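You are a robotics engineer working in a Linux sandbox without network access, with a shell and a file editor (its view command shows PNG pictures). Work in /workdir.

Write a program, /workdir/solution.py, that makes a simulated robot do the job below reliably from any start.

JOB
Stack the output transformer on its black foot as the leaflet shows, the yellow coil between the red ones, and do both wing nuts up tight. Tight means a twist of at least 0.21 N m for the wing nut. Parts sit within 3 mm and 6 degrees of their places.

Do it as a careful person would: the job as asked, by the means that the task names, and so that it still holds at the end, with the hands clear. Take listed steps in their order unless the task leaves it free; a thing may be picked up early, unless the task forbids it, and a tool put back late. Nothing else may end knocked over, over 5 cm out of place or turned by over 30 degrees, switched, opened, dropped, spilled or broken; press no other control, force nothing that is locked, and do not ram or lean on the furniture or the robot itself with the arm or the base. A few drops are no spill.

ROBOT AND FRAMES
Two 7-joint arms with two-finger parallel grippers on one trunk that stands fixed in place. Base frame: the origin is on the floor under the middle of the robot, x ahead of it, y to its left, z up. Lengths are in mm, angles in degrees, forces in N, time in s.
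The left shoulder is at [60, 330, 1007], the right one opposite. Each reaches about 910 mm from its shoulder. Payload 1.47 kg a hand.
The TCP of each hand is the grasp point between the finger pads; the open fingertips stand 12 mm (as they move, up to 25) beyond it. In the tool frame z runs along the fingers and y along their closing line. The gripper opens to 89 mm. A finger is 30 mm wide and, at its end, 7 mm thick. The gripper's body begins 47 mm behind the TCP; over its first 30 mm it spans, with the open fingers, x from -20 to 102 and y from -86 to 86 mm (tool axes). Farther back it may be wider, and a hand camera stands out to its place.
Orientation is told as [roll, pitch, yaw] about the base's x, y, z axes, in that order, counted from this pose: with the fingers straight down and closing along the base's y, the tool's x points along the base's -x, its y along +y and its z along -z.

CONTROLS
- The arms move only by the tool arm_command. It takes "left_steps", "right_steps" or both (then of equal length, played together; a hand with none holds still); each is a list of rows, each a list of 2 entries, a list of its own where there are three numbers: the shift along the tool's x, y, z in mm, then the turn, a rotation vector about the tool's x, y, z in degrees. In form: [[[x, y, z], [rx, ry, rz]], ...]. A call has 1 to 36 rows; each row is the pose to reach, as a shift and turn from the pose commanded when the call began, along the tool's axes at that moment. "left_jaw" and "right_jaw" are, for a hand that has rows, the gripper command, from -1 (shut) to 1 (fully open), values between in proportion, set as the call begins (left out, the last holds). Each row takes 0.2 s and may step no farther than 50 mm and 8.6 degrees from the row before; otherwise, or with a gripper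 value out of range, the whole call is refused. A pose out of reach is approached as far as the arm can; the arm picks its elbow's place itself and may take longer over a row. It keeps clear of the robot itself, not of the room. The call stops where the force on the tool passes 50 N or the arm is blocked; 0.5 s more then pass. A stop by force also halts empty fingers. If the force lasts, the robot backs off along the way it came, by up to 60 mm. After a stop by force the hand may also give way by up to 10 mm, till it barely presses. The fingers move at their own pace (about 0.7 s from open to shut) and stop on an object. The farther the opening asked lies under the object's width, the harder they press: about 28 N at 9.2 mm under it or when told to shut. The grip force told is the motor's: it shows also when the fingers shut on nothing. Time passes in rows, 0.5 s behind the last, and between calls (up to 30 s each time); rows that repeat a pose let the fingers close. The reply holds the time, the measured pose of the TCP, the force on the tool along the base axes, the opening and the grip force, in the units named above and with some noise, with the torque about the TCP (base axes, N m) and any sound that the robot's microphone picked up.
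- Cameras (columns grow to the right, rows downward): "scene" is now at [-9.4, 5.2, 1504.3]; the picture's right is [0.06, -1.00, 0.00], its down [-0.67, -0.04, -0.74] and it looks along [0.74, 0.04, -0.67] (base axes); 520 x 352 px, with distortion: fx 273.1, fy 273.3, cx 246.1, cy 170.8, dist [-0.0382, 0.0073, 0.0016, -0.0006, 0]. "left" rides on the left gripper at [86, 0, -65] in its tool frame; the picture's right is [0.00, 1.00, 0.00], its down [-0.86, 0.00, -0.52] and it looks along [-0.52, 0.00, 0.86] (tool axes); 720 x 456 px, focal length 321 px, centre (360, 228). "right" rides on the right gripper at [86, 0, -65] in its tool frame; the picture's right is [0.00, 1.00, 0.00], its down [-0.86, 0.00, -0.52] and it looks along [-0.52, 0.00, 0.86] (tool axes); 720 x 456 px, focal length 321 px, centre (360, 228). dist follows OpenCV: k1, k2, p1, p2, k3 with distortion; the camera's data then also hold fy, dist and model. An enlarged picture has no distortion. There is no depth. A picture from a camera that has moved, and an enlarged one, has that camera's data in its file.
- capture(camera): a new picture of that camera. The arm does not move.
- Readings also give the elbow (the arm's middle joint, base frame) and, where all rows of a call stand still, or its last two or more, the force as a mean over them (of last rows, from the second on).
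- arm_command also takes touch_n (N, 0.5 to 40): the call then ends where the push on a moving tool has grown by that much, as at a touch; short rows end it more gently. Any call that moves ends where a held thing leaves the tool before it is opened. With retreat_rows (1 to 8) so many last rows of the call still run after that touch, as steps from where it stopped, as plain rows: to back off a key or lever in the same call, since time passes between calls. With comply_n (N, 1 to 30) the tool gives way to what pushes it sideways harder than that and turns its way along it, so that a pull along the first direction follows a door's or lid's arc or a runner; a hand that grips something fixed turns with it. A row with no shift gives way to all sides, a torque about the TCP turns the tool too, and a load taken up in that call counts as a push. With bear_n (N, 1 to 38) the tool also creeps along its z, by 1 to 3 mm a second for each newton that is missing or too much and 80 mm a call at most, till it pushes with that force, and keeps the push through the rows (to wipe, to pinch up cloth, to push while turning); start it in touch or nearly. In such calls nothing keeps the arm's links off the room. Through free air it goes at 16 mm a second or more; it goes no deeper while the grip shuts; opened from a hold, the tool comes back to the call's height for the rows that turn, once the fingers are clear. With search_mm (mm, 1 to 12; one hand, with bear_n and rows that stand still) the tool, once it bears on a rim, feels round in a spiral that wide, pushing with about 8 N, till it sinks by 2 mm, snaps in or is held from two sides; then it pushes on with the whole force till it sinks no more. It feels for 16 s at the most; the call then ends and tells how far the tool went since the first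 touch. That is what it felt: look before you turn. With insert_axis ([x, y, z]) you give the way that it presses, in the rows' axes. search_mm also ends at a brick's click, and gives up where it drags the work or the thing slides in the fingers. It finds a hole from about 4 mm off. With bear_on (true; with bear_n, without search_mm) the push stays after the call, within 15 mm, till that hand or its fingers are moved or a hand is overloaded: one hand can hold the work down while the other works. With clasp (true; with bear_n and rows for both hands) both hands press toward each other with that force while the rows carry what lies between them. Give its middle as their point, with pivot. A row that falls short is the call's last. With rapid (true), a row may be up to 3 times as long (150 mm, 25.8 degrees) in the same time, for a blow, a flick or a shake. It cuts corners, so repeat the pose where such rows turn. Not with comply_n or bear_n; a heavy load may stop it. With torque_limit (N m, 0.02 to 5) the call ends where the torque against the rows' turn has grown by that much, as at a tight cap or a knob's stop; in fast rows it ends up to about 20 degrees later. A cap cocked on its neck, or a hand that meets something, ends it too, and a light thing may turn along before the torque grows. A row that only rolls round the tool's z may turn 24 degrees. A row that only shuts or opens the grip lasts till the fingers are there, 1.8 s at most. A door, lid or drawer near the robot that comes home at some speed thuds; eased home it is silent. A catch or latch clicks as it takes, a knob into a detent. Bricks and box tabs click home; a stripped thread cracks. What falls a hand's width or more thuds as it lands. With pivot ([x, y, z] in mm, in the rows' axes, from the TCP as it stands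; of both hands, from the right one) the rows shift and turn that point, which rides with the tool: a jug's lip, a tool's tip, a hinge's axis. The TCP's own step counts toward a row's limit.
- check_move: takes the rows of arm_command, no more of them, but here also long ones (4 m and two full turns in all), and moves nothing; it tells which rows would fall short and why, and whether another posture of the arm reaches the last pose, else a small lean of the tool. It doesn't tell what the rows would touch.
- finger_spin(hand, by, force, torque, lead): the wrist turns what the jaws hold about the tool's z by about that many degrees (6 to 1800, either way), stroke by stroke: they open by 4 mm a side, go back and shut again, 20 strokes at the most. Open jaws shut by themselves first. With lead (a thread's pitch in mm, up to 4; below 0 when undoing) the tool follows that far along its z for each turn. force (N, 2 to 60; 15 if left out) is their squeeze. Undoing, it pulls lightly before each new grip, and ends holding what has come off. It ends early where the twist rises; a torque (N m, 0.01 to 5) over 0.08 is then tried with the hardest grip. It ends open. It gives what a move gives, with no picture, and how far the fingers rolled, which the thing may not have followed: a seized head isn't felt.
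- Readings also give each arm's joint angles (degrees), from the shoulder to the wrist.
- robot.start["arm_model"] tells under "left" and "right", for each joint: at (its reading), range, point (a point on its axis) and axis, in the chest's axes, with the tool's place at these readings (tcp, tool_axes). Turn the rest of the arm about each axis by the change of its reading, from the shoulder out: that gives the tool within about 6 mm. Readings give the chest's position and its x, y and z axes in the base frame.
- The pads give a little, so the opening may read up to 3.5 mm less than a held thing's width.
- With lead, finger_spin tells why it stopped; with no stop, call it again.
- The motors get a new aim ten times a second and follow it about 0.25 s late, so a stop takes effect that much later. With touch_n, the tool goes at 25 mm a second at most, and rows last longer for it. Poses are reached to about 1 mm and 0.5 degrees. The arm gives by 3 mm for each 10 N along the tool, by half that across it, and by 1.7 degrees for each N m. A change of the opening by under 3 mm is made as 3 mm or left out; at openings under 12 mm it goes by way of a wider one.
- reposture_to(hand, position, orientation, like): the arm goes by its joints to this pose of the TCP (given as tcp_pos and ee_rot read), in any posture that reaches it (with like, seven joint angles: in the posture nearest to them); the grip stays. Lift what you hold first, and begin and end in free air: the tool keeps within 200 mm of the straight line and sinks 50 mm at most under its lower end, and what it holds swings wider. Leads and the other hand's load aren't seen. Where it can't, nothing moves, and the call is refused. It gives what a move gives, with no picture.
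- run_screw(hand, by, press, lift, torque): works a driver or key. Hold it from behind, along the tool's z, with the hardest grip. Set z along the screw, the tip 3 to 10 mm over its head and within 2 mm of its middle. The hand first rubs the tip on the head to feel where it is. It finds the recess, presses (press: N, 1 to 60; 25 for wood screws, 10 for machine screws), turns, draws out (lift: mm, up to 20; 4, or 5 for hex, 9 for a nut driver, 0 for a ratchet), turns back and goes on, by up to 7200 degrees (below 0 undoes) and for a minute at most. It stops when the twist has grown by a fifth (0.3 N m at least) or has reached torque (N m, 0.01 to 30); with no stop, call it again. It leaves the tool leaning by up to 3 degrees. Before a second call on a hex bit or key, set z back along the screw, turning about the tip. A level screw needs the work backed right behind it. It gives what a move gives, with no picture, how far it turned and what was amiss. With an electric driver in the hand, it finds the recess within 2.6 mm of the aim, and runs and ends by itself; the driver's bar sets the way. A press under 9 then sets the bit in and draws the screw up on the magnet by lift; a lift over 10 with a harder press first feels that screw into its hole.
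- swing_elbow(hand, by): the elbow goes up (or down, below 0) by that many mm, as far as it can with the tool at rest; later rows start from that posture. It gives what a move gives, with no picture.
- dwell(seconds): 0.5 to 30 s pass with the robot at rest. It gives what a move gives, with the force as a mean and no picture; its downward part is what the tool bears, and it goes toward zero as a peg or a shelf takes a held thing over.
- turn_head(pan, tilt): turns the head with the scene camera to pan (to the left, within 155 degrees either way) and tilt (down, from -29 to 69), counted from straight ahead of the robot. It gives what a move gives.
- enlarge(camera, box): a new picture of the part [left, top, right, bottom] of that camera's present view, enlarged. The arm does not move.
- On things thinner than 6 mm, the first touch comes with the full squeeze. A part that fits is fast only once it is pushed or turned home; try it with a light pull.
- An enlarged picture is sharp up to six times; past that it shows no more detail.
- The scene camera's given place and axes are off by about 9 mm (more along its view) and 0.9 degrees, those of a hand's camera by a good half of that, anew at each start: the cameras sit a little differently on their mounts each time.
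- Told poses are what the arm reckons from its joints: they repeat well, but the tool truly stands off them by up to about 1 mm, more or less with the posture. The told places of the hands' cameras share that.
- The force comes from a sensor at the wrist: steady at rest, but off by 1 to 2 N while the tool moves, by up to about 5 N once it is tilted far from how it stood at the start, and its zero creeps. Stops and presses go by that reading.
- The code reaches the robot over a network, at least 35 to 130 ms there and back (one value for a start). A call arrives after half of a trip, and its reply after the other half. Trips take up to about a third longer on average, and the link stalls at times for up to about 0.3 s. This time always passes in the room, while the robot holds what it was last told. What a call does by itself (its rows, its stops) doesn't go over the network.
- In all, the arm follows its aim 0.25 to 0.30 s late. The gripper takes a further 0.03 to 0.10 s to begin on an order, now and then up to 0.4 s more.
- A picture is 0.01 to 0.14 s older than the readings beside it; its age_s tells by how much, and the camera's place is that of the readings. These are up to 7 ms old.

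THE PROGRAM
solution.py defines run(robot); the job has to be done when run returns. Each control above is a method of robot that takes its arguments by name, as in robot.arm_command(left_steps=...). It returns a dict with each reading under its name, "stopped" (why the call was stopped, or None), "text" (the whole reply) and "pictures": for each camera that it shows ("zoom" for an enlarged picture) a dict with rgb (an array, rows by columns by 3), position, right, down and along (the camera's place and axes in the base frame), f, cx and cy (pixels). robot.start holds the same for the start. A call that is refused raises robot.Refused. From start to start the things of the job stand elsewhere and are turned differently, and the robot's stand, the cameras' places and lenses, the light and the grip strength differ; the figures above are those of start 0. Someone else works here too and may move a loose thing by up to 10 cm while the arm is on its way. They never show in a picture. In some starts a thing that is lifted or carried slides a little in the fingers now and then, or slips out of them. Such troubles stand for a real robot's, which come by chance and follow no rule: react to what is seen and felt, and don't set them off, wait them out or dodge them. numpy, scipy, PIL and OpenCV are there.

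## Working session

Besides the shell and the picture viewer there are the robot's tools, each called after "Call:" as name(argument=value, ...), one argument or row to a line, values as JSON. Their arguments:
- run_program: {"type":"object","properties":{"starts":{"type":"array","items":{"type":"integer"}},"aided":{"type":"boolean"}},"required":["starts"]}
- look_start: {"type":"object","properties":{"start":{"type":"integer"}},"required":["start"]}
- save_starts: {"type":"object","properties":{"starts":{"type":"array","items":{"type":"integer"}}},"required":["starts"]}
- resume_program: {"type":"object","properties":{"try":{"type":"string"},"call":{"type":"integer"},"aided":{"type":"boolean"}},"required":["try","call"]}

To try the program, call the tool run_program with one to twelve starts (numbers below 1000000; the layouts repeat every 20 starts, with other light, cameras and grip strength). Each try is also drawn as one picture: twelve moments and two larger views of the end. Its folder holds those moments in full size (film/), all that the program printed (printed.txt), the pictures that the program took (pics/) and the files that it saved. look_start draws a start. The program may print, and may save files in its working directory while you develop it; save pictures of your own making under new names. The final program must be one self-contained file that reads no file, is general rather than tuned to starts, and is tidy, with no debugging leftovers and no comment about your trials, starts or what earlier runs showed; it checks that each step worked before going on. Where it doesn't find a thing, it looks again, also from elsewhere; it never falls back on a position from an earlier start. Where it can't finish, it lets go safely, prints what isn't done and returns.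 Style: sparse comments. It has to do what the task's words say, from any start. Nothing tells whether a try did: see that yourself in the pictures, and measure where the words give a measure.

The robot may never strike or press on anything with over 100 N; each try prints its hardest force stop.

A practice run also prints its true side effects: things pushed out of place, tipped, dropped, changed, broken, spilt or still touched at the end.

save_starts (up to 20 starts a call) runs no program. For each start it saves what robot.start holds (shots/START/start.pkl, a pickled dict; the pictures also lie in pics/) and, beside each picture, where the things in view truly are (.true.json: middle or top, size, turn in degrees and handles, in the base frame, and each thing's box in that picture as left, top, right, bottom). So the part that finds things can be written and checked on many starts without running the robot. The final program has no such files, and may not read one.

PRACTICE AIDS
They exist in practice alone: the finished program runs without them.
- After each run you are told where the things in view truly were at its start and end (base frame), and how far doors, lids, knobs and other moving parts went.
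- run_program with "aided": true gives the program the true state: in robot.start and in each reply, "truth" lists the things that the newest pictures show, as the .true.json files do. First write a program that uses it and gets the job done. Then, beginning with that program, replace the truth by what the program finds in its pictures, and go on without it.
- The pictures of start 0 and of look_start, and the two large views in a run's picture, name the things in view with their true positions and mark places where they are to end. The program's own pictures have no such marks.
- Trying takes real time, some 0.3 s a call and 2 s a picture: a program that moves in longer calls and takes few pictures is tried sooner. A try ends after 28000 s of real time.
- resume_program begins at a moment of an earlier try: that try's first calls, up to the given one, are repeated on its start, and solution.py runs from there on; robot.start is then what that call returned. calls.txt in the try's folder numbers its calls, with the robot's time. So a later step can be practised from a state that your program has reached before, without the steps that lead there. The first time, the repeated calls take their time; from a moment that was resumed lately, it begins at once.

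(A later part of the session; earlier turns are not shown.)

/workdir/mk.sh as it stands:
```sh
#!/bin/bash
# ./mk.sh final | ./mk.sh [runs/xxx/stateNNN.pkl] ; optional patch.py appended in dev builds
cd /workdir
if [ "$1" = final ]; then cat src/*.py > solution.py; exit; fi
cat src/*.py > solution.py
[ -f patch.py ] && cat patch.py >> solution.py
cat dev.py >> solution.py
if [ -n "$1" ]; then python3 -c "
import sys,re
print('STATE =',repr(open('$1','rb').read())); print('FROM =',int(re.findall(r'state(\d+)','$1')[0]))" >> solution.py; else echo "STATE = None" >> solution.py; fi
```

Call:
run_program(
  starts=[59,60,61,62,63,64,65,66,67,68,69,70],
)

```text
start 59: the program ran to its end; ended at 761 s after 420 calls; force stops 0; side effects: none; picture: runs/040_start59/film.png
truly, at the start (base frame, mm): three-legged iron core middle [756.0, 170.0, 782.0], turned -90.0 degrees; red coil middle [706.0, 305.0, 763.0], turned -90.0 degrees; yellow coil middle [788.0, 305.0, 763.0], turned -90.0 degrees; red coil middle [624.0, 305.0, 763.0], turned -90.0 degrees; iron bar middle [656.0, 170.0, 771.0], turned -90.0 degrees; steel clamp channel middle [711.0, -260.0, 768.0], turned -90.0 degrees; terminal strip middle [781.0, -260.0, 770.0], turned -90.0 degrees; white collar middle [641.0, -230.0, 764.0], turned -90.0 degrees; white collar middle [641.0, -290.0, 764.0], turned -90.0 degrees; wing nut middle [691.0, -410.0, 766.0], turned -20.0 degrees; wing nut middle [771.0, -410.0, 766.0], turned 10.0 degrees; teal t-shirt middle [684.0, 491.0, 789.0], its own corners (two of the hem, then the upper outer ends) [[692.0, 398.0, 748.0], [665.0, 502.0, 747.0], [813.0, 411.0, 757.0], [624.0, 422.0, 746.0]], the middle of its top edge [716.0, 602.0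, 750.0], 12% lying open
truly, at the end (base frame, mm): three-legged iron core middle [696.0, -51.0, 786.0], turned -90.0 degrees; red coil middle [696.0, -52.0, 804.0], turned -90.0 degrees; yellow coil middle [696.0, -52.0, 792.0], turned -90.0 degrees; red coil middle [695.0, -52.0, 780.0], turned -90.0 degrees; iron bar middle [696.0, -51.0, 818.0], turned -90.0 degrees; steel clamp channel middle [696.0, -51.0, 821.0], turned -91.0 degrees; terminal strip middle [696.0, -50.0, 846.0], turned -90.0 degrees; wing nut middle [696.0, 3.0, 854.0], turned -30.0 degrees; teal t-shirt middle [684.0, 491.0, 789.0], its own corners (two of the hem, then the upper outer ends) [[692.0, 398.0, 748.0], [665.0, 502.0, 747.0], [813.0, 411.0, 757.0], [624.0, 422.0, 746.0]], the middle of its top edge [716.0, 602.0, 750.0], 12% lying open; folded teal t-shirt middle [707.0, -633.0, 774.0], turned -89.0 degrees; folded teal t-shirt middle [713.0, -628.0, 754.0], turned -91.0 degrees; transformer foot middle [696.0, -51.0, 808.0], turned -91.0 degrees; transformer board middle [686.0, -50.0, 758.0], turned -90.0 degrees

start 60: the program ran to its end; ended at 852 s after 477 calls; force stops 0; side effects: none; picture: runs/040_start60/film.png
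truly, at the start (base frame, mm): three-legged iron core middle [756.0, 170.0, 782.0], turned -90.0 degrees; red coil middle [706.0, 305.0, 763.0], turned -90.0 degrees; yellow coil middle [788.0, 305.0, 763.0], turned -90.0 degrees; red coil middle [624.0, 305.0, 763.0], turned -90.0 degrees; iron bar middle [656.0, 170.0, 771.0], turned -90.0 degrees; steel clamp channel middle [711.0, -260.0, 768.0], turned -90.0 degrees; terminal strip middle [781.0, -260.0, 770.0], turned -90.0 degrees; white collar middle [641.0, -230.0, 764.0], turned -90.0 degrees; white collar middle [641.0, -290.0, 764.0], turned -90.0 degrees; wing nut middle [691.0, -410.0, 766.0], turned -20.0 degrees; wing nut middle [771.0, -410.0, 766.0], turned 10.0 degrees
truly, at the end (base frame, mm): three-legged iron core middle [696.0, -51.0, 786.0], turned -90.0 degrees; red coil middle [696.0, -51.0, 780.0], turned -90.0 degrees; yellow coil middle [696.0, -51.0, 792.0], turned -90.0 degrees; red coil middle [696.0, -51.0, 804.0], turned -90.0 degrees; iron bar middle [696.0, -50.0, 818.0], turned -90.0 degrees; steel clamp channel middle [697.0, -50.0, 821.0], turned -91.0 degrees; terminal strip middle [697.0, -50.0, 846.0], turned -91.0 degrees; wing nut middle [695.0, -104.0, 854.0], turned -63.0 degrees; teal t-shirt middle [684.0, 491.0, 789.0], its own corners (two of the hem, then the upper outer ends) [[692.0, 398.0, 748.0], [665.0, 502.0, 747.0], [813.0, 411.0, 757.0], [624.0, 422.0, 746.0]], the middle of its top edge [716.0, 602.0, 750.0], 12% lying open; folded teal t-shirt middle [707.0, -633.0, 774.0], turned -89.0 degrees; folded teal t-shirt middle [713.0, -628.0, 754.0], turned -91.0 degrees; transformer foot middle [696.0, -50.0, 808.0], turned -91.0 degrees; transformer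 board middle [686.0, -50.0, 758.0], turned -90.0 degrees

start 61: the program ran to its end; ended at 831 s after 460 calls; force stops 0; side effects: none; picture: runs/040_start61/film.png
truly, at the start (base frame, mm): three-legged iron core middle [756.0, 170.0, 782.0], turned -90.0 degrees; red coil middle [706.0, 305.0, 763.0], turned -90.0 degrees; yellow coil middle [788.0, 305.0, 763.0], turned -90.0 degrees; red coil middle [624.0, 305.0, 763.0], turned -90.0 degrees; iron bar middle [656.0, 170.0, 771.0], turned -90.0 degrees; steel clamp channel middle [711.0, -260.0, 768.0], turned -90.0 degrees; terminal strip middle [781.0, -260.0, 770.0], turned -90.0 degrees; white collar middle [641.0, -230.0, 764.0], turned -90.0 degrees; white collar middle [641.0, -290.0, 764.0], turned -90.0 degrees; wing nut middle [771.0, -410.0, 766.0], turned 10.0 degrees
truly, at the end (base frame, mm): three-legged iron core middle [695.0, -51.0, 786.0], turned -90.0 degrees; red coil middle [695.0, -51.0, 804.0], turned -90.0 degrees; yellow coil middle [695.0, -51.0, 792.0], turned -90.0 degrees; red coil middle [695.0, -51.0, 780.0], turned -90.0 degrees; iron bar middle [696.0, -50.0, 818.0], turned -90.0 degrees; steel clamp channel middle [696.0, -50.0, 821.0], turned -91.0 degrees; terminal strip middle [696.0, -51.0, 846.0], turned -90.0 degrees; white collar middle [697.0, 4.0, 834.0], turned -60.0 degrees; wing nut middle [696.0, 4.0, 854.0], turned -30.0 degrees; teal t-shirt middle [684.0, 491.0, 789.0], its own corners (two of the hem, then the upper outer ends) [[692.0, 398.0, 748.0], [665.0, 502.0, 747.0], [813.0, 411.0, 757.0], [624.0, 422.0, 746.0]], the middle of its top edge [716.0, 602.0, 750.0], 12% lying open; folded teal t-shirt middle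 [707.0, -633.0, 774.0], turned -89.0 degrees; folded teal t-shirt middle [713.0, -628.0, 754.0], turned -91.0 degrees; transformer foot middle [696.0, -50.0, 808.0], turned -90.0 degrees; transformer board middle [686.0, -50.0, 758.0], turned -90.0 degrees

start 62: the program ran to its end; ended at 957 s after 534 calls; force stops 0; side effects: none; picture: runs/040_start62/film.png
truly, at the start (base frame, mm): three-legged iron core middle [756.0, 170.0, 782.0], turned -90.0 degrees; red coil middle [706.0, 305.0, 763.0], turned -90.0 degrees; yellow coil middle [788.0, 305.0, 763.0], turned -90.0 degrees; red coil middle [624.0, 305.0, 763.0], turned -90.0 degrees; iron bar middle [656.0, 170.0, 771.0], turned -90.0 degrees; steel clamp channel middle [711.0, -260.0, 768.0], turned -90.0 degrees; terminal strip middle [781.0, -260.0, 770.0], turned -90.0 degrees; white collar middle [641.0, -230.0, 764.0], turned -90.0 degrees; white collar middle [641.0, -290.0, 764.0], turned -90.0 degrees; wing nut middle [771.0, -410.0, 766.0], turned 10.0 degrees; folded teal t-shirt middle [707.0, -633.0, 774.0], turned -89.0 degrees; folded teal t-shirt middle [713.0, -628.0, 754.0], turned -91.0 degrees
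truly, at the end (base frame, mm): three-legged iron core middle [696.0, -50.0, 786.0], turned -91.0 degrees; red coil middle [696.0, -49.0, 780.0], turned -91.0 degrees; yellow coil middle [696.0, -50.0, 792.0], turned -90.0 degrees; red coil middle [696.0, -50.0, 804.0], turned -91.0 degrees; iron bar middle [697.0, -50.0, 818.0], turned -90.0 degrees; steel clamp channel middle [696.0, -50.0, 821.0], turned -90.0 degrees; terminal strip middle [696.0, -50.0, 846.0], turned -90.0 degrees; white collar middle [696.0, -104.0, 834.0], turned -60.0 degrees; wing nut middle [696.0, 4.0, 854.0], turned -29.0 degrees; teal t-shirt middle [684.0, 491.0, 789.0], its own corners (two of the hem, then the upper outer ends) [[692.0, 398.0, 748.0], [665.0, 502.0, 747.0], [813.0, 411.0, 757.0], [624.0, 422.0, 746.0]], the middle of its top edge [716.0, 602.0, 750.0], 12% lying open; folded teal t-shirt middle [707.0, -633.0, 774.0], turned -89.0 degrees; folded teal t-shirt middle [713.0, -628.0, 754.0], turned -91.0 degrees; transformer foot middle [696.0, -50.0, 808.0], turned -90.0 degrees; transformer board middle [686.0, -50.0, 758.0], turned -90.0 degrees

start 63: the program ran to its end; ended at 955 s after 598 calls; force stops 0; side effects: none; picture: runs/040_start63/film.png
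truly, at the start (base frame, mm): three-legged iron core middle [756.0, 170.0, 782.0], turned -90.0 degrees; red coil middle [706.0, 305.0, 763.0], turned -90.0 degrees; yellow coil middle [788.0, 305.0, 763.0], turned -90.0 degrees; red coil middle [624.0, 305.0, 763.0], turned -90.0 degrees; iron bar middle [656.0, 170.0, 771.0], turned -90.0 degrees; steel clamp channel middle [711.0, -260.0, 768.0], turned -90.0 degrees; terminal strip middle [781.0, -260.0, 770.0], turned -90.0 degrees; white collar middle [641.0, -230.0, 764.0], turned -90.0 degrees; white collar middle [641.0, -290.0, 764.0], turned -90.0 degrees; wing nut middle [691.0, -410.0, 766.0], turned -20.0 degrees; wing nut middle [771.0, -410.0, 766.0], turned 10.0 degrees; transformer foot middle [696.0, -50.0, 808.0], turned -90.0 degrees; transformer board middle [686.0, -50.0, 758.0], turned -90.0 degrees; folded teal t-shirt middle [707.0, -633.0, 774.0], turned -89.0 degrees; folded teal t-shirt middle [713.0, -628.0, 754.0], turned -91.0 degrees
truly, at the end (base frame, mm): three-legged iron core middle [696.0, -50.0, 786.0], turned -90.0 degrees; red coil middle [695.0, -50.0, 780.0], turned -90.0 degrees; yellow coil middle [696.0, -50.0, 792.0], turned -90.0 degrees; red coil middle [695.0, -50.0, 804.0], turned -90.0 degrees; iron bar middle [696.0, -49.0, 818.0], turned -91.0 degrees; steel clamp channel middle [696.0, -50.0, 822.0], turned -91.0 degrees; terminal strip middle [697.0, -50.0, 847.0], turned -91.0 degrees; wing nut middle [695.0, -104.0, 853.0], turned 126.0 degrees; wing nut middle [697.0, 4.0, 855.0], turned -123.0 degrees; teal t-shirt middle [684.0, 491.0, 789.0], its own corners (two of the hem, then the upper outer ends) [[692.0, 398.0, 748.0], [665.0, 502.0,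 747.0], [813.0, 411.0, 757.0], [624.0, 422.0, 746.0]], the middle of its top edge [716.0, 602.0, 750.0], 12% lying open; folded teal t-shirt middle [707.0, -633.0, 774.0], turned -89.0 degrees; folded teal t-shirt middle [713.0, -628.0, 754.0], turned -91.0 degrees; transformer foot middle [696.0, -50.0, 808.0], turned -91.0 degrees; transformer board middle [686.0, -50.0, 758.0], turned -90.0 degrees

start 64: the program ran to its end; ended at 776 s after 449 calls; force stops 0; side effects: none; picture: runs/040_start64/film.png
truly, at the start (base frame, mm): three-legged iron core middle [756.0, 170.0, 782.0], turned -90.0 degrees; red coil middle [706.0, 305.0, 763.0], turned -90.0 degrees; yellow coil middle [788.0, 305.0, 763.0], turned -90.0 degrees; red coil middle [624.0, 305.0, 763.0], turned -90.0 degrees; iron bar middle [656.0, 170.0, 771.0], turned -90.0 degrees; steel clamp channel middle [711.0, -260.0, 768.0], turned -90.0 degrees; terminal strip middle [781.0, -260.0, 770.0], turned -90.0 degrees; white collar middle [641.0, -230.0, 764.0], turned -90.0 degrees; white collar middle [641.0, -290.0, 764.0], turned -90.0 degrees; wing nut middle [691.0, -410.0, 766.0], turned -20.0 degrees; wing nut middle [771.0, -410.0, 766.0], turned 10.0 degrees; teal t-shirt middle [684.0, 491.0, 789.0], its own corners (two of the hem, then the upper outer ends) [[692.0, 398.0, 748.0], [665.0, 502.0, 747.0], [813.0, 411.0, 757.0], [624.0, 422.0, 746.0]], the middle of its top edge [716.0, 602.0, 750.0], 12% lying open
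truly, at the end (base frame, mm): three-legged iron core middle [696.0, -51.0, 786.0], turned -90.0 degrees; red coil middle [696.0, -52.0, 804.0], turned -90.0 degrees; yellow coil middle [696.0, -51.0, 792.0], turned -89.0 degrees; red coil middle [696.0, -52.0, 780.0], turned -90.0 degrees; iron bar middle [696.0, -51.0, 818.0], turned -90.0 degrees; steel clamp channel middle [696.0, -50.0, 821.0], turned -91.0 degrees; terminal strip middle [697.0, -50.0, 846.0], turned -90.0 degrees; white collar middle [697.0, 4.0, 834.0], turned -60.0 degrees; wing nut middle [696.0, -105.0, 854.0], turned -64.0 degrees; teal t-shirt middle [684.0, 491.0, 789.0], its own corners (two of the hem, then the upper outer ends) [[692.0, 398.0, 748.0], [665.0, 502.0, 747.0], [813.0, 411.0, 757.0], [624.0, 422.0, 746.0]], the middle of its top edge [716.0, 602.0, 750.0], 12% lying open; folded teal t-shirt middle [707.0, -633.0, 774.0], turned -89.0 degrees; folded teal t-shirt middle [713.0, -628.0, 754.0], turned -91.0 degrees; transformer foot middle [696.0, -51.0, 808.0], turned -90.0 degrees; transformer board middle [686.0, -50.0, 758.0], turned -90.0 degrees

start 65: the program ran to its end; ended at 948 s after 517 calls; force stops 0; side effects: none; picture: runs/040_start65/film.png
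truly, at the start (base frame, mm): three-legged iron core middle [756.0, 170.0, 782.0], turned -90.0 degrees; red coil middle [706.0, 305.0, 763.0], turned -90.0 degrees; yellow coil middle [788.0, 305.0, 763.0], turned -90.0 degrees; red coil middle [624.0, 305.0, 763.0], turned -90.0 degrees; iron bar middle [656.0, 170.0, 771.0], turned -90.0 degrees; steel clamp channel middle [711.0, -260.0, 768.0], turned -90.0 degrees; terminal strip middle [781.0, -260.0, 770.0], turned -90.0 degrees; white collar middle [641.0, -230.0, 764.0], turned -90.0 degrees; white collar middle [641.0, -290.0, 764.0], turned -90.0 degrees; wing nut middle [691.0, -410.0, 766.0], turned -20.0 degrees; wing nut middle [771.0, -410.0, 766.0], turned 10.0 degrees; teal t-shirt middle [684.0, 491.0, 789.0], its own corners (two of the hem, then the upper outer ends) [[692.0, 398.0, 748.0], [665.0, 502.0, 747.0], [813.0, 411.0, 757.0], [624.0, 422.0, 746.0]], the middle of its top edge [716.0, 602.0, 750.0], 12% lying open
truly, at the end (base frame, mm): three-legged iron core middle [696.0, -51.0, 786.0], turned -91.0 degrees; red coil middle [696.0, -51.0, 780.0], turned -91.0 degrees; yellow coil middle [696.0, -51.0, 792.0], turned -90.0 degrees; red coil middle [696.0, -50.0, 804.0], turned -91.0 degrees; steel clamp channel middle [697.0, -50.0, 821.0], turned -90.0 degrees; terminal strip middle [697.0, -51.0, 846.0], turned -90.0 degrees; white collar middle [697.0, 4.0, 834.0], turned -60.0 degrees; wing nut middle [696.0, -104.0, 854.0], turned -67.0 degrees; wing nut middle [697.0, 4.0, 854.0], turned -23.0 degrees; teal t-shirt middle [684.0, 491.0, 789.0], its own corners (two of the hem, then the upper outer ends) [[692.0, 398.0, 748.0], [665.0, 502.0, 747.0], [813.0, 411.0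, 757.0], [624.0, 422.0, 746.0]], the middle of its top edge [716.0, 602.0, 750.0], 12% lying open; folded teal t-shirt middle [707.0, -633.0, 774.0], turned -89.0 degrees; folded teal t-shirt middle [713.0, -628.0, 754.0], turned -91.0 degrees; transformer foot middle [696.0, -50.0, 808.0], turned -90.0 degrees; transformer board middle [686.0, -50.0, 758.0], turned -90.0 degrees

start 66: the program ran to its end; ended at 795 s after 462 calls; force stops 0; side effects: none; picture: runs/040_start66/film.png
truly, at the start (base frame, mm): three-legged iron core middle [756.0, 170.0, 782.0], turned -90.0 degrees; red coil middle [706.0, 305.0, 763.0], turned -90.0 degrees; yellow coil middle [788.0, 305.0, 763.0], turned -90.0 degrees; red coil middle [624.0, 305.0, 763.0], turned -90.0 degrees; iron bar middle [656.0, 170.0, 771.0], turned -90.0 degrees; steel clamp channel middle [711.0, -260.0, 768.0], turned -90.0 degrees; terminal strip middle [781.0, -260.0, 770.0], turned -90.0 degrees; white collar middle [641.0, -230.0, 764.0], turned -90.0 degrees; white collar middle [641.0, -290.0, 764.0], turned -90.0 degrees; wing nut middle [691.0, -410.0, 766.0], turned -20.0 degrees; wing nut middle [771.0, -410.0, 766.0], turned 10.0 degrees; transformer foot middle [696.0, -50.0, 808.0], turned -90.0 degrees; transformer board middle [686.0, -50.0, 758.0], turned -90.0 degrees
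truly, at the end (base frame, mm): three-legged iron core middle [697.0, -51.0, 786.0], turned -91.0 degrees; red coil middle [696.0, -51.0, 780.0], turned -91.0 degrees; yellow coil middle [696.0, -51.0, 792.0], turned -91.0 degrees; red coil middle [697.0, -51.0, 804.0], turned -91.0 degrees; iron bar middle [696.0, -50.0, 818.0], turned -90.0 degrees; steel clamp channel middle [697.0, -50.0, 821.0], turned -91.0 degrees; terminal strip middle [697.0, -50.0, 846.0], turned -91.0 degrees; wing nut middle [695.0, -104.0, 854.0], turned -64.0 degrees; teal t-shirt middle [684.0, 491.0, 789.0], its own corners (two of the hem, then the upper outer ends) [[692.0, 398.0, 748.0], [665.0, 502.0, 747.0], [813.0, 411.0, 757.0], [624.0, 422.0, 746.0]], the middle of its top edge [716.0, 602.0, 750.0], 12% lying open; folded teal t-shirt middle [707.0, -633.0, 774.0], turned -89.0 degrees; folded teal t-shirt middle [713.0, -628.0, 754.0], turned -91.0 degrees; transformer foot middle [696.0, -50.0, 808.0], turned -91.0 degrees; transformer board middle [686.0, -50.0, 758.0], turned -90.0 degrees

start 67: the program ran to its end; ended at 783 s after 430 calls; force stops 0; side effects: none; picture: runs/040_start67/film.png
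truly, at the start (base frame, mm): three-legged iron core middle [756.0, 170.0, 782.0], turned -90.0 degrees; red coil middle [706.0, 305.0, 763.0], turned -90.0 degrees; yellow coil middle [788.0, 305.0, 763.0], turned -90.0 degrees; red coil middle [624.0, 305.0, 763.0], turned -90.0 degrees; iron bar middle [656.0, 170.0, 771.0], turned -90.0 degrees; steel clamp channel middle [711.0, -260.0, 768.0], turned -90.0 degrees; terminal strip middle [781.0, -260.0, 770.0], turned -90.0 degrees; white collar middle [641.0, -230.0, 764.0], turned -90.0 degrees; white collar middle [641.0, -290.0, 764.0], turned -90.0 degrees; wing nut middle [771.0, -410.0, 766.0], turned 10.0 degrees
truly, at the end (base frame, mm): three-legged iron core middle [696.0, -51.0, 786.0], turned -90.0 degrees; red coil middle [696.0, -51.0, 780.0], turned -90.0 degrees; yellow coil middle [696.0, -51.0, 792.0], turned -89.0 degrees; red coil middle [696.0, -50.0, 804.0], turned -90.0 degrees; iron bar middle [697.0, -50.0, 818.0], turned -91.0 degrees; steel clamp channel middle [697.0, -50.0, 821.0], turned -91.0 degrees; terminal strip middle [697.0, -50.0, 846.0], turned -91.0 degrees; wing nut middle [696.0, -104.0, 854.0], turned -66.0 degrees; teal t-shirt middle [684.0, 491.0, 789.0], its own corners (two of the hem, then the upper outer ends) [[692.0, 398.0, 748.0], [665.0, 502.0, 747.0], [813.0, 411.0, 757.0], [624.0, 422.0, 746.0]], the middle of its top edge [716.0, 602.0, 750.0], 12% lying open; folded teal t-shirt middle [707.0, -633.0, 774.0], turned -89.0 degrees; folded teal t-shirt middle [713.0, -628.0, 754.0], turned -91.0 degrees; transformer foot middle [696.0, -50.0, 808.0], turned -91.0 degrees; transformer board middle [686.0, -50.0, 758.0], turned -90.0 degrees

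start 68: the program ran to its end; ended at 895 s after 508 calls; force stops 0; side effects: none; picture: runs/040_start68/film.png
truly, at the start (base frame, mm): three-legged iron core middle [756.0, 170.0, 782.0], turned -90.0 degrees; red coil middle [706.0, 305.0, 763.0], turned -90.0 degrees; yellow coil middle [788.0, 305.0, 763.0], turned -90.0 degrees; red coil middle [624.0, 305.0, 763.0], turned -90.0 degrees; iron bar middle [656.0, 170.0, 771.0], turned -90.0 degrees; steel clamp channel middle [711.0, -260.0, 768.0], turned -90.0 degrees; terminal strip middle [781.0, -260.0, 770.0], turned -90.0 degrees; white collar middle [641.0, -230.0, 764.0], turned -90.0 degrees; white collar middle [641.0, -290.0, 764.0], turned -90.0 degrees; wing nut middle [691.0, -410.0, 766.0], turned -20.0 degrees; wing nut middle [771.0, -410.0, 766.0], turned 10.0 degrees
truly, at the end (base frame, mm): three-legged iron core middle [696.0, -51.0, 786.0], turned -90.0 degrees; red coil middle [696.0, -52.0, 804.0], turned -90.0 degrees; yellow coil middle [696.0, -52.0, 792.0], turned -90.0 degrees; red coil middle [695.0, -52.0, 780.0], turned -90.0 degrees; steel clamp channel middle [696.0, -51.0, 821.0], turned -90.0 degrees; terminal strip middle [696.0, -51.0, 846.0], turned -90.0 degrees; white collar middle [697.0, 3.0, 834.0], turned -70.0 degrees; wing nut middle [695.0, -105.0, 854.0], turned 119.0 degrees; wing nut middle [696.0, 3.0, 854.0], turned -30.0 degrees; teal t-shirt middle [684.0, 491.0, 789.0], its own corners (two of the hem, then the upper outer ends) [[692.0, 398.0, 748.0], [665.0, 502.0, 747.0], [813.0, 411.0, 757.0], [624.0, 422.0, 746.0]], the middle of its top edge [716.0, 602.0, 750.0], 12% lying open; folded teal t-shirt middle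 [707.0, -633.0, 774.0], turned -89.0 degrees; folded teal t-shirt middle [713.0, -628.0, 754.0], turned -91.0 degrees; transformer foot middle [696.0, -51.0, 808.0], turned -91.0 degrees; transformer board middle [686.0, -50.0, 758.0], turned -90.0 degrees

start 69: the program ran to its end; ended at 786 s after 445 calls; force stops 0; side effects: none; picture: runs/040_start69/film.png
truly, at the start (base frame, mm): three-legged iron core middle [756.0, 170.0, 782.0], turned -90.0 degrees; red coil middle [706.0, 305.0, 763.0], turned -90.0 degrees; yellow coil middle [788.0, 305.0, 763.0], turned -90.0 degrees; red coil middle [624.0, 305.0, 763.0], turned -90.0 degrees; iron bar middle [656.0, 170.0, 771.0], turned -90.0 degrees; steel clamp channel middle [711.0, -260.0, 768.0], turned -90.0 degrees; terminal strip middle [781.0, -260.0, 770.0], turned -90.0 degrees; white collar middle [641.0, -230.0, 764.0], turned -90.0 degrees; white collar middle [641.0, -290.0, 764.0], turned -90.0 degrees; wing nut middle [771.0, -410.0, 766.0], turned 10.0 degrees; folded teal t-shirt middle [707.0, -633.0, 774.0], turned -89.0 degrees; folded teal t-shirt middle [713.0, -628.0, 754.0], turned -91.0 degrees
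truly, at the end (base frame, mm): three-legged iron core middle [696.0, -51.0, 786.0], turned -90.0 degrees; red coil middle [696.0, -51.0, 804.0], turned -90.0 degrees; yellow coil middle [696.0, -51.0, 792.0], turned -90.0 degrees; red coil middle [696.0, -52.0, 780.0], turned -90.0 degrees; iron bar middle [696.0, -51.0, 818.0], turned -91.0 degrees; steel clamp channel middle [695.0, -50.0, 821.0], turned -91.0 degrees; terminal strip middle [696.0, -50.0, 846.0], turned -90.0 degrees; white collar middle [696.0, -104.0, 834.0], turned -61.0 degrees; wing nut middle [695.0, -105.0, 854.0], turned -40.0 degrees; wing nut middle [697.0, 3.0, 854.0], turned -29.0 degrees; teal t-shirt middle [684.0, 491.0, 789.0], its own corners (two of the hem, then the upper outer ends) [[692.0, 398.0, 748.0], [665.0, 502.0, 747.0], [813.0, 411.0, 757.0], [624.0, 422.0, 746.0]], the middle of its top edge [716.0, 602.0, 750.0], 12% lying open; folded teal t-shirt middle [707.0, -633.0, 774.0], turned -89.0 degrees; folded teal t-shirt middle [713.0, -628.0, 754.0], turned -91.0 degrees; transformer foot middle [696.0, -51.0, 808.0], turned -91.0 degrees; transformer board middle [686.0, -50.0, 758.0], turned -90.0 degrees

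start 70: the program ran to its end; ended at 1193 s after 661 calls; force stops 0; side effects: none; picture: runs/040_start70/film.png
truly, at the start (base frame, mm): three-legged iron core middle [756.0, 170.0, 782.0], turned -90.0 degrees; red coil middle [706.0, 305.0, 763.0], turned -90.0 degrees; yellow coil middle [788.0, 305.0, 763.0], turned -90.0 degrees; red coil middle [624.0, 305.0, 763.0], turned -90.0 degrees; iron bar middle [656.0, 170.0, 771.0], turned -90.0 degrees; steel clamp channel middle [711.0, -260.0, 768.0], turned -90.0 degrees; terminal strip middle [781.0, -260.0, 770.0], turned -90.0 degrees; white collar middle [641.0, -230.0, 764.0], turned -90.0 degrees; white collar middle [641.0, -290.0, 764.0], turned -90.0 degrees; wing nut middle [691.0, -410.0, 766.0], turned -20.0 degrees; wing nut middle [771.0, -410.0, 766.0], turned 10.0 degrees; teal t-shirt middle [684.0, 491.0, 789.0], its own corners (two of the hem, then the upper outer ends) [[692.0, 398.0, 748.0], [665.0, 502.0, 747.0], [813.0, 411.0, 757.0], [624.0, 422.0, 746.0]], the middle of its top edge [716.0, 602.0, 750.0], 12% lying open
truly, at the end (base frame, mm): three-legged iron core middle [696.0, -51.0, 786.0], turned -90.0 degrees; red coil middle [696.0, -50.0, 804.0], turned -91.0 degrees; yellow coil middle [697.0, -51.0, 792.0], turned -90.0 degrees; red coil middle [696.0, -50.0, 780.0], turned -91.0 degrees; iron bar middle [696.0, -51.0, 818.0], turned -91.0 degrees; steel clamp channel middle [696.0, -50.0, 821.0], turned -90.0 degrees; terminal strip middle [696.0, -51.0, 846.0], turned -90.0 degrees; wing nut middle [695.0, -105.0, 854.0], turned -53.0 degrees; teal t-shirt middle [684.0, 491.0, 789.0], its own corners (two of the hem, then the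 upper outer ends) [[692.0, 398.0, 748.0], [665.0, 502.0, 747.0], [813.0, 411.0, 757.0], [624.0, 422.0, 746.0]], the middle of its top edge [716.0, 602.0, 750.0], 12% lying open; folded teal t-shirt middle [707.0, -633.0, 774.0], turned -89.0 degrees; folded teal t-shirt middle [713.0, -628.0, 754.0], turned -91.0 degrees; transformer foot middle [696.0, -51.0, 808.0], turned -91.0 degrees; transformer board middle [686.0, -50.0, 758.0], turned -90.0 degrees
```

```bash
cd /workdir; wc -c runs/040_start*/printed.txt | tail -13; ls runs/040_start63 runs/040_start63/film; ls runs/040_start63/pics | wc -l; tail -150 runs/040_start63/calls.txt | cut -c1-200 | head -20; cat fin.py
```

```text
0 runs/040_start59/printed.txt
0 runs/040_start60/printed.txt
0 runs/040_start61/printed.txt
0 runs/040_start62/printed.txt
0 runs/040_start63/printed.txt
0 runs/040_start64/printed.txt
0 runs/040_start65/printed.txt
0 runs/040_start66/printed.txt
0 runs/040_start67/printed.txt
0 runs/040_start68/printed.txt
0 runs/040_start69/printed.txt
0 runs/040_start70/printed.txt
0 total
runs/040_start63:
calls.txt
film
film.png
pics
printed.txt
solution.py

runs/040_start63/film:
00_0s.png
01_56s.png
02_82s.png
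03_127s.png
04_160s.png
05_223s.png
06_289s.png
07_405s.png
08_502s.png
09_698s.png
10_829s.png
11_955s.png
146
449 757.9 s arm_command
450 758.0 s enlarge
451 759.7 s arm_command
452 761.3 s arm_command
453 762.4 s arm_command
454 766.4 s arm_command
455 767.5 s arm_command
456 768.6 s arm_command
457 773.2 s arm_command
458 773.3 s enlarge
459 775.0 s arm_command
460 776.5 s arm_command
461 777.7 s arm_command
462 779.2 s arm_command
463 780.3 s arm_command
464 781.4 s arm_command
465 785.6 s arm_command
466 787.0 s arm_command
467 788.7 s arm_command
468 789.7 s arm_command
import sys,glob,cv2,numpy as np
ims=[]
for d in sorted(glob.glob('runs/'+sys.argv[1]+'*')):
    z=sorted(glob.glob(d+'/pics/*zoom*.png'))[-2:]
    row=[cv2.resize(cv2.imread(f),(360,228)) for f in z]
    im=np.hstack(row); cv2.putText(im,d.split('_')[-1],(4,16),0,0.6,(0,0,255),2); ims.append(im)
while len(ims)%2: ims.append(ims[0]*0)
cv2.imwrite('pics/m.png',np.vstack([np.hstack(ims[i:i+2]) for i in range(0,len(ims),2)]))
```

View /workdir/runs/040_start63/film.png

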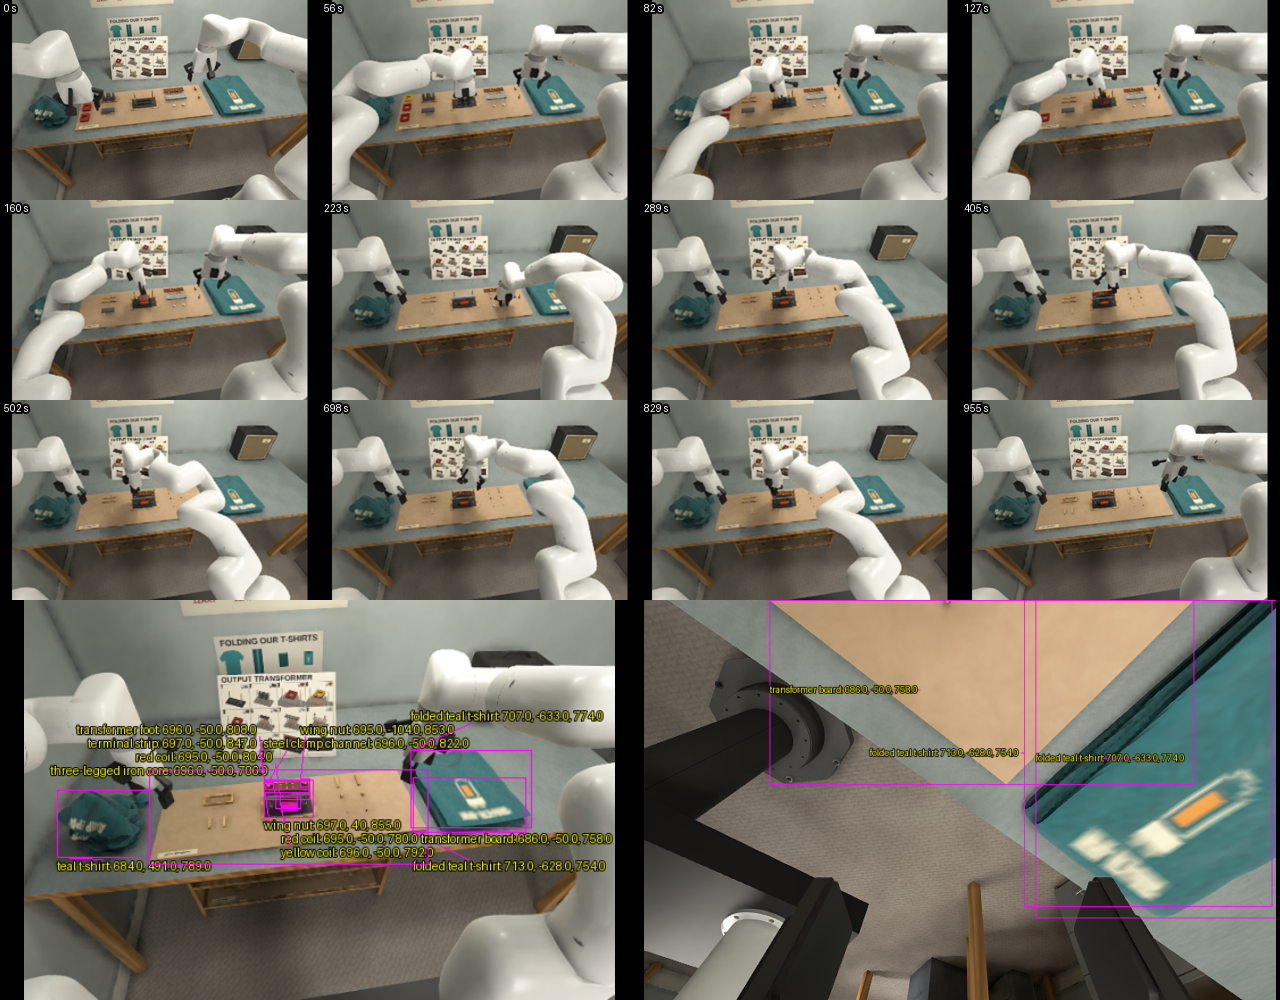

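```bash
cd /workdir && ls runs/040_start63/pics/*.png | sed 's/.*\///' | tr '\n' ' '; python3 - <<'E'
import glob,cv2,numpy as np
z=sorted(glob.glob('runs/040_start63/pics/*zoom*.png'))
import re
sel=z[-42:]
ims=[]
for f in sel:
    im=cv2.resize(cv2.imread(f),(288,182)); cv2.putText(im,f.split('/')[-1][:3],(4,16),0,0.6,(0,0,255),2); ims.append(im)
while len(ims)%6: ims.append(ims[0]*0)
cv2.imwrite('pics/m.png',np.vstack([np.hstack(ims[i:i+6]) for i in range(0,len(ims),6)]))
E
grep enlarge runs/040_start63/calls.txt | tail -42 | tr '\n' ';'
```

```text
000_left.png 000_right.png 000_scene.png 006_zoom.png 007_zoom.png 008_left.png 009_zoom.png 013_zoom.png 014_zoom.png 015_right.png 031_zoom.png 033_zoom.png 036_zoom.png 044_zoom.png 051_zoom.png 054_zoom.png 062_zoom.png 069_zoom.png 072_zoom.png 079_zoom.png 086_zoom.png 088_zoom.png 096_zoom.png 103_zoom.png 105_zoom.png 112_zoom.png 119_zoom.png 122_zoom.png 125_zoom.png 127_zoom.png 134_zoom.png 141_zoom.png 143_zoom.png 150_zoom.png 157_zoom.png 159_zoom.png 166_zoom.png 173_zoom.png 176_zoom.png 182_zoom.png 190_zoom.png 192_zoom.png 200_zoom.png 207_zoom.png 209_zoom.png 220_right.png 222_zoom.png 224_zoom.png 226_zoom.png 229_zoom.png 235_zoom.png 243_zoom.png 245_zoom.png 301_zoom.png 352_zoom.png 360_zoom.png 389_zoom.png 398_zoom.png 411_zoom.png 440_zoom.png 453_zoom.png 467_zoom.png 480_zoom.png 489_zoom.png 497_zoom.png 505_zoom.png 522_zoom.png 534_zoom.png 563_zoom.png 574_zoom.png 603_zoom.png 614_zoom.png 640_zoom.png 110 203.8 s enlarge;116 214.7 s enlarge;118 219.1 s enlarge;124 232.3 s enlarge;130 241.6 s enlarge;132 244.7 s enlarge;138 255.8 s enlarge;145 268.8 s enlarge;147 272.1 s enlarge;153 283.9 s enlarge;160 297.8 s enlarge;162 301.6 s enlarge;169 318.5 s enlarge;175 326.4 s enlarge;177 330.1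 s enlarge;189 348.7 s enlarge;191 351.9 s enlarge;193 355.1 s enlarge;195 364.1 s enlarge;201 375.0 s enlarge;208 387.8 s enlarge;210 389.1 s enlarge;262 475.4 s enlarge;310 558.9 s enlarge;318 577.7 s enlarge;346 613.7 s enlarge;354 631.6 s enlarge;367 646.1 s enlarge;395 682.2 s enlarge;407 698.3 s enlarge;421 715.5 s enlarge;434 730.1 s enlarge;442 748.1 s enlarge;450 758.0 s enlarge;458 773.3 s enlarge;474 801.1 s enlarge;486 814.7 s enlarge;514 855.8 s enlarge;525 869.3 s enlarge;553 902.5 s enlarge;564 915.3 s enlarge;589 942.2 s enlarge;
```

View /workdir/pics/m.png

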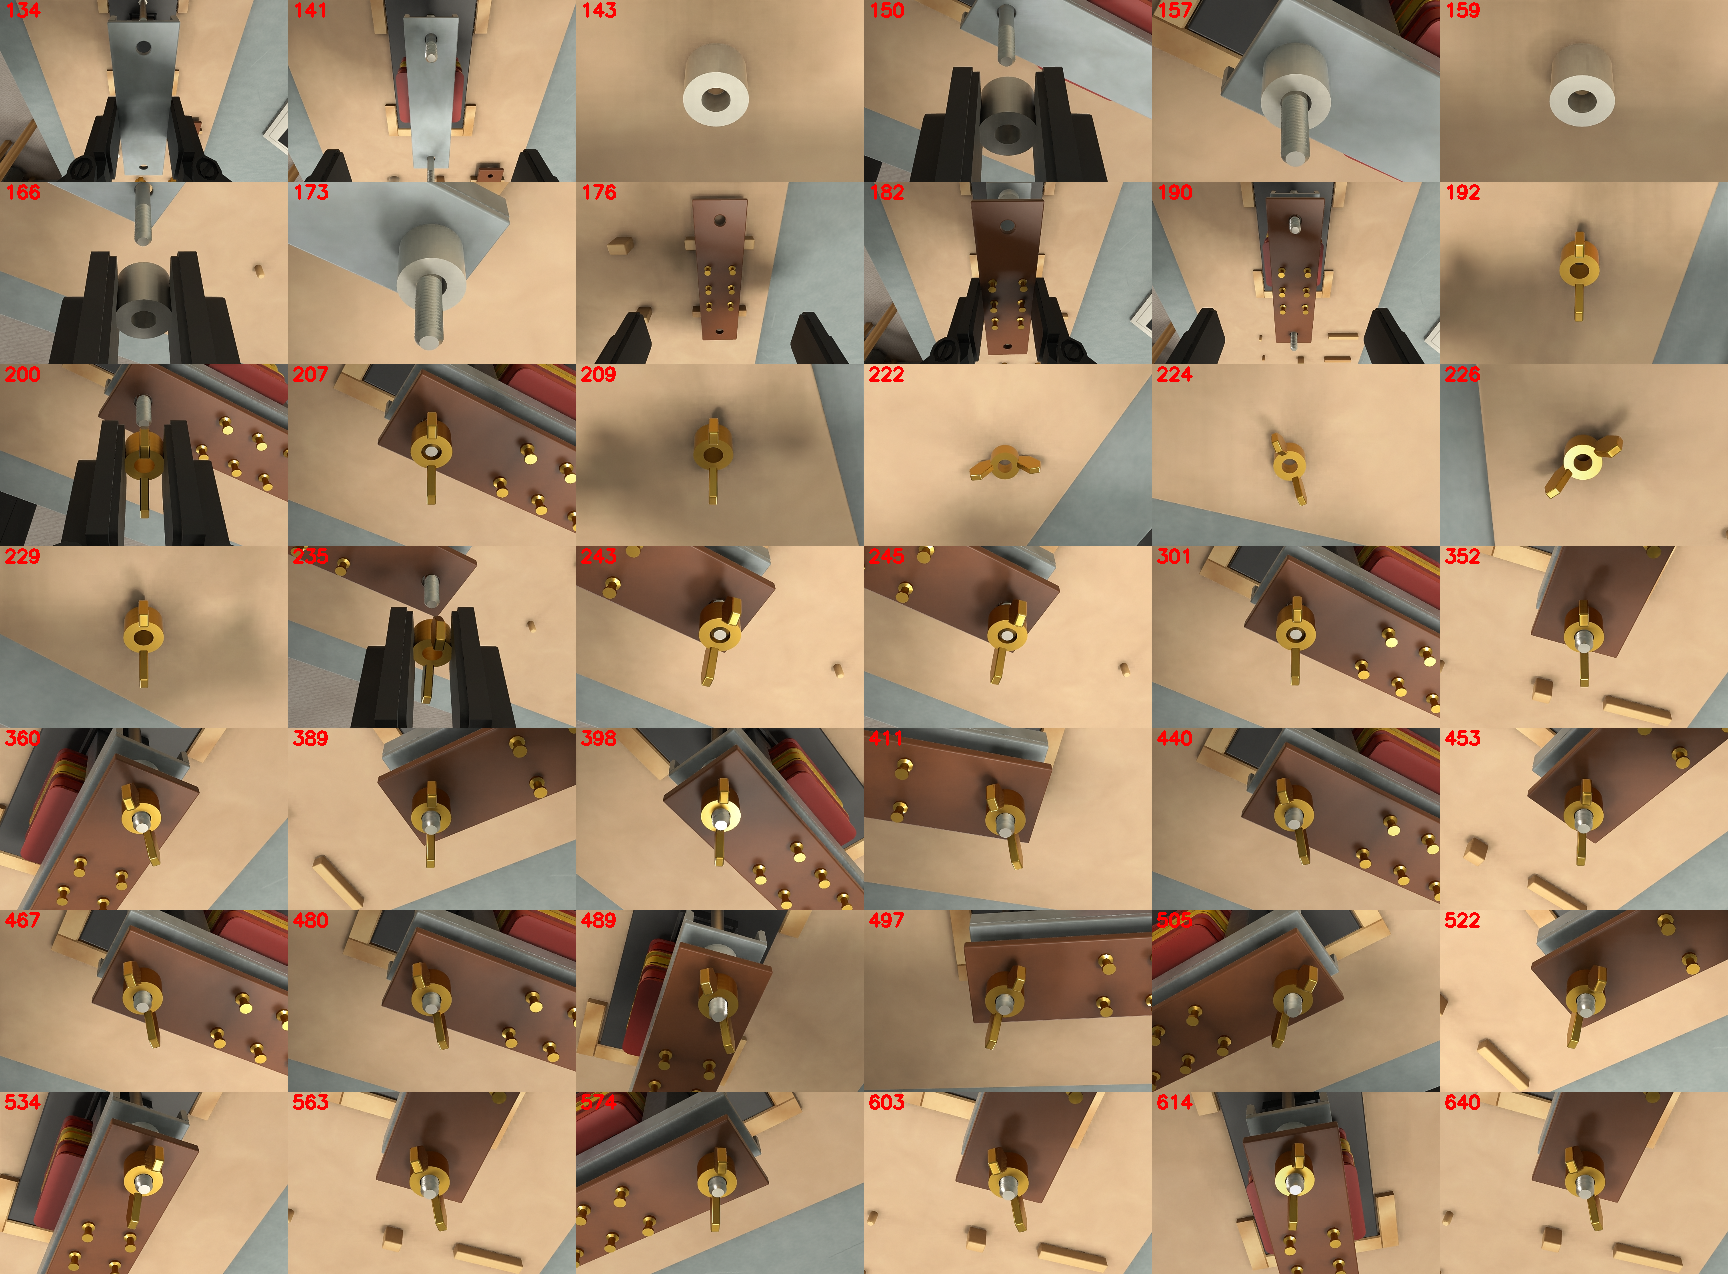

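```bash
cd /workdir && ./mk.sh && cat dev.py | head -120; cat turns.py s.sh sm.py
```

```text
# ---- DEV TAIL
import pickle, time, os, io, traceback
np.set_printoptions(precision=2, suppress=True, linewidth=220)
LOG = open('log.txt', 'w'); CALLS = [0]; NOW = [0]; PICS = []; QUIET = [0]
def log(*a): print(CALLS[0], '%.0fs' % NOW[0], *a, file=LOG, flush=True)
def ps(T): return '[%.1f %.1f %.1f y%.1f t%.1f]' % (*T[:3, 3], yaw_of(T), min(tilt_of(T), 180 - tilt_of(T)))
def kname(b): return b.kind.name if hasattr(b, 'kind') else '-'
class Spy:
    def __init__(s, r): s.r = r; s.start = r.start; s.Refused = r.Refused
    def __getattr__(s, n):
        if n in ('r',) or n.startswith('__'): raise AttributeError(n)
        def f(**k):
            try: r = getattr(s.r, n)(**k)
            except s.Refused as e: log('TROUBLE in call REFUSED', n, e); raise
            CALLS[0] += 1; NOW[0] = r.get('time_s', NOW[0])
            if n == 'check_move': log('   check', r['text'][:160])
            if n in ('arm_command', 'reposture_to'):
                side = k.get('hand') or ('left' if 'left_steps' in k else 'right')
                o = {a: (np.round(b, 2).tolist() if not isinstance(b, str) else b) for a, b in k.items() if not a.endswith('steps') and a not in ('hand', 'position', 'orientation', 'like')}
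                x = [l for l in r['text'].split('\n') if not l.startswith(('left', 'right', 'chest', 'head', 'time_s'))]
                log('   >', side[0], len(k.get(side + '_steps', [])), o or '', r[side + '_tcp_pos'], r[side + '_ee_rot'], 'F', r[side + '_contact_force'], 'Tz', r[side + '_ft_torque'][2], 'w', r[side + '_gripper_width'], ' '.join(x)[:230])
            return r
        return f
def keep(v, b, q, others):
    if v.f > 330:
        if not hasattr(v, 'n'): v.n = getattr(v, 'call', CALLS[0]); cv2.imwrite('z%03d.png' % v.n, v.rgb[..., ::-1]); PICS.append((v.n, dict(told=v.told, f=v.f, centre=v.centre, lens=v.lens.T, w=getattr(v, 'w', 89)), []))
        if v.n in [p[0] for p in PICS]: PICS[[p[0] for p in PICS].index(v.n)][2].append((kname(b), b.T.copy(), q, [(kname(o), o.T.copy()) for o in others if o is not b]))
_shoot = Hand.shoot
def shoot(self, box=None):
    v = _shoot(self, box); v.call, v.w = CALLS[0], self.width; return v
Hand.shoot = shoot
_refine = refine
def refine(sights, priors, others=(), reaches=(2, 1.2, 0.7, 0.5)):
    q = _refine(sights, priors, others, reaches); v, b = sights[0]
    if v.f > 330 and not QUIET[0]:
        for w, c in sights:
            if c is b: keep(w, b, q, others)
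        log('     fit', kname(b), ps(b.T), '%.2f' % q, 'z%03d' % v.n)
    return q
_lying = fit_lying
def fit_lying(views, kind, middle, others, **k):
    QUIET[0] = 1; F = _lying(views, kind, middle, others, **k); QUIET[0] = 0
    for v in views: keep(v, Part(kind, F[0][1]), F[0][0], others)
    log('     lying', kind.name, middle.round(), ' '.join('%.2f' % q + ps(T) for q, T in [F[0]] + [f for f in F if apart(kind, f[1], F[0][1]) > 4][:1]), [v.call for v in views])
    return F
SINGLE = {'K' + k.name: k for k in LOOSE + (FOOT,)}; SINGLE.update({'P%d' % i: p for i, p in enumerate(LEAFLET)}); SINGLE.update({'S' + k.name: k.shape for k in LOOSE + (FOOT,)})
CLS = dict(Lens=Lens, Part=Part, Body=Body, View=View, Hand=Hand, Shape=Shape); SINGLE.update(CLS)
class Pk(pickle.Pickler):
    def persistent_id(s, o): return 'robot' if isinstance(o, Spy) else next((k for k, v in SINGLE.items() if v is o), None)
class Un(pickle.Unpickler):
    def persistent_load(s, k): return SINGLE[k]
def save_state(self):
    for h in self.hands:
        for v, _ in h.finger_sights: v.blurred = {}
    st = {k: v for k, v in self.__dict__.items() if k != 'mishaps'}; rs = [h.reply for h in self.hands]
    for h in self.hands: h.reply = {k: v for k, v in h.reply.items() if k != 'pictures'}
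    with open('state%03d.pkl' % CALLS[0], 'wb') as f: Pk(f).dump(st)
def wrapm(name):
    f = getattr(Job, name)
    def g(self, *a, **k):
        if name in ('build', 'do_up'): save_state(self)
        if name == 'build': log('BUILD', len(self.stack) - 1, a[0].kind.name, '' if len(self.stack) > 1 else ' '.join(p.kind.name[:3] + '%.2f' % p.share for p in self.loose))
        if name == 'do_up': log('BUILD 11 up')
        if name == 'pinch': log('  pinch', ps(a[2]), np.array(a[3:]))
        if name == 'put_down': log('  NOTE PUT'); log('  put', ps(a[2]), ps(a[2] @ a[1].held))
        try: r = f(self, *a, **k)
        except Trouble as t:
            if not hasattr(t, 'told'): t.told = 1; log('TROUBLE in', name, t)
            raise
        if name == 'plan': log('  plan', r and (r[0].side, r[1:]))
        if name == 'inspect': log('  NOTE', 'I(%s)' % (r and '%.2f,%.0f' % (r.share - 1, tilt_of(r.T))))
        if name == 'feel_board': log('  felt %.1f' % r)
        if name == 'sight_held': log('  held', step_of(inv(pose(R=DOWN)) @ a[1].held))
        if name == 'tighten': log('  NOTE', 'T' if r else 't')
        if name == 'run_down': log('  NOTE R')
        if name == 'confirm': log('  seat off', step_of(inv(self.seat(a[2])) @ a[1].T))
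        return r
    setattr(Job, name, g)
for n in 'build plan take insert confirm sight_held tighten run_down find recover pinch put_down rearrange inspect feel_board do_up sight_nut take_bearings release'.split(): wrapm(n)
_run = run; _init = Job.__init__
def run(robot):
    robot = Spy(robot)
    if STATE:
        SINGLE['robot'] = robot; st = Un(io.BytesIO(STATE)).load(); CALLS[0] = FROM; del SINGLE['robot']
        def init(self, r): self.__dict__.update(st); self.mishaps = (Trouble, r.Refused)
        Job.__init__ = init
    try: _run(robot)
    except Exception: log(traceback.format_exc()); print(traceback.format_exc()[-500:])
    pickle.dump(PICS, open('fits.pkl', 'wb'))
import sys,glob,re,numpy as np
for d in sorted(glob.glob('runs/'+sys.argv[1]+'*')):
    L=open(d+'/log.txt').read().split('BUILD 11')[-1].split('\n'); tot={0:0,1:0}; prev=None; z={}; foot=None
    for l in L:
        m=re.search(r'fit wing nut \[(\S+) (\S+) (\S+) y(\S+)',l)
        if m: z[int(float(m[2])<-50)]=(float(m[3]),round(float(m[4])%180))
        m=re.search(r'> r \d+ (\{.*?\})? *\[(.*?)\] \[(.*?)\].* w (\S+)',l)
        if not m: continue
        y=float(m[2].split(',')[1]); yaw=float(m[3].split(',')[2]); w=float(m[4])
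        if prev is not None and w<17: tot[int(y<-50)]+=(prev-yaw+90)%360-90
        prev=yaw
    print(d[5:],'%.0f %.0f'%(tot[0],tot[1]),z)
python3 sm.py $1 | sed 's/ [a-z][a-z][a-z][01]\.[0-9][0-9]/./g; s/stopped in row //g; s/ hand): the held thing left the tool;\?/)SLIP/g; s/ |[0-9]*[a-z]*@[0-9]*/|/g'; python3 turns.py $1 | awk '{printf "%s/%s ",$2,$3}'; cat runs/$1*/printed.txt
import sys,glob,re
for d in sorted(glob.glob('runs/'+sys.argv[1]+'*')):
    L=open(d+'/log.txt').read().split('\n'); o=[]
    for l in L:
        w=l.split()
        if 'BUILD' in l: o.append('|'+w[3]+w[4][:3]+'@'+w[0]+(' '+' '.join(w[5:]) if w[3]=='0' else ''))
        elif 'TROUBLE' in l and ' in build' not in l: o.append('T@'+w[0]+':'+' '.join(w[5:])[:60])
        elif 'search_mm' in l: o.append('SEARCH@'+w[0])
        elif 'touch_n' in l and "'touch_n': 5" in l: o.append('v')
        elif ' NOTE ' in l: o.append(' '.join(w[3:]))
        elif 'Error' in l: o.append(l[:100])
    print(d[5:],re.sub(r'T@\d+:dropped on purpose ','',' '.join(o)).replace('lies where it cannot be gripped','NOGRIP').replace('I(None)','I-').replace(' v',''),L[-2].split()[1] if len(L)>1 and len(L[-2].split())>1 else '')
```

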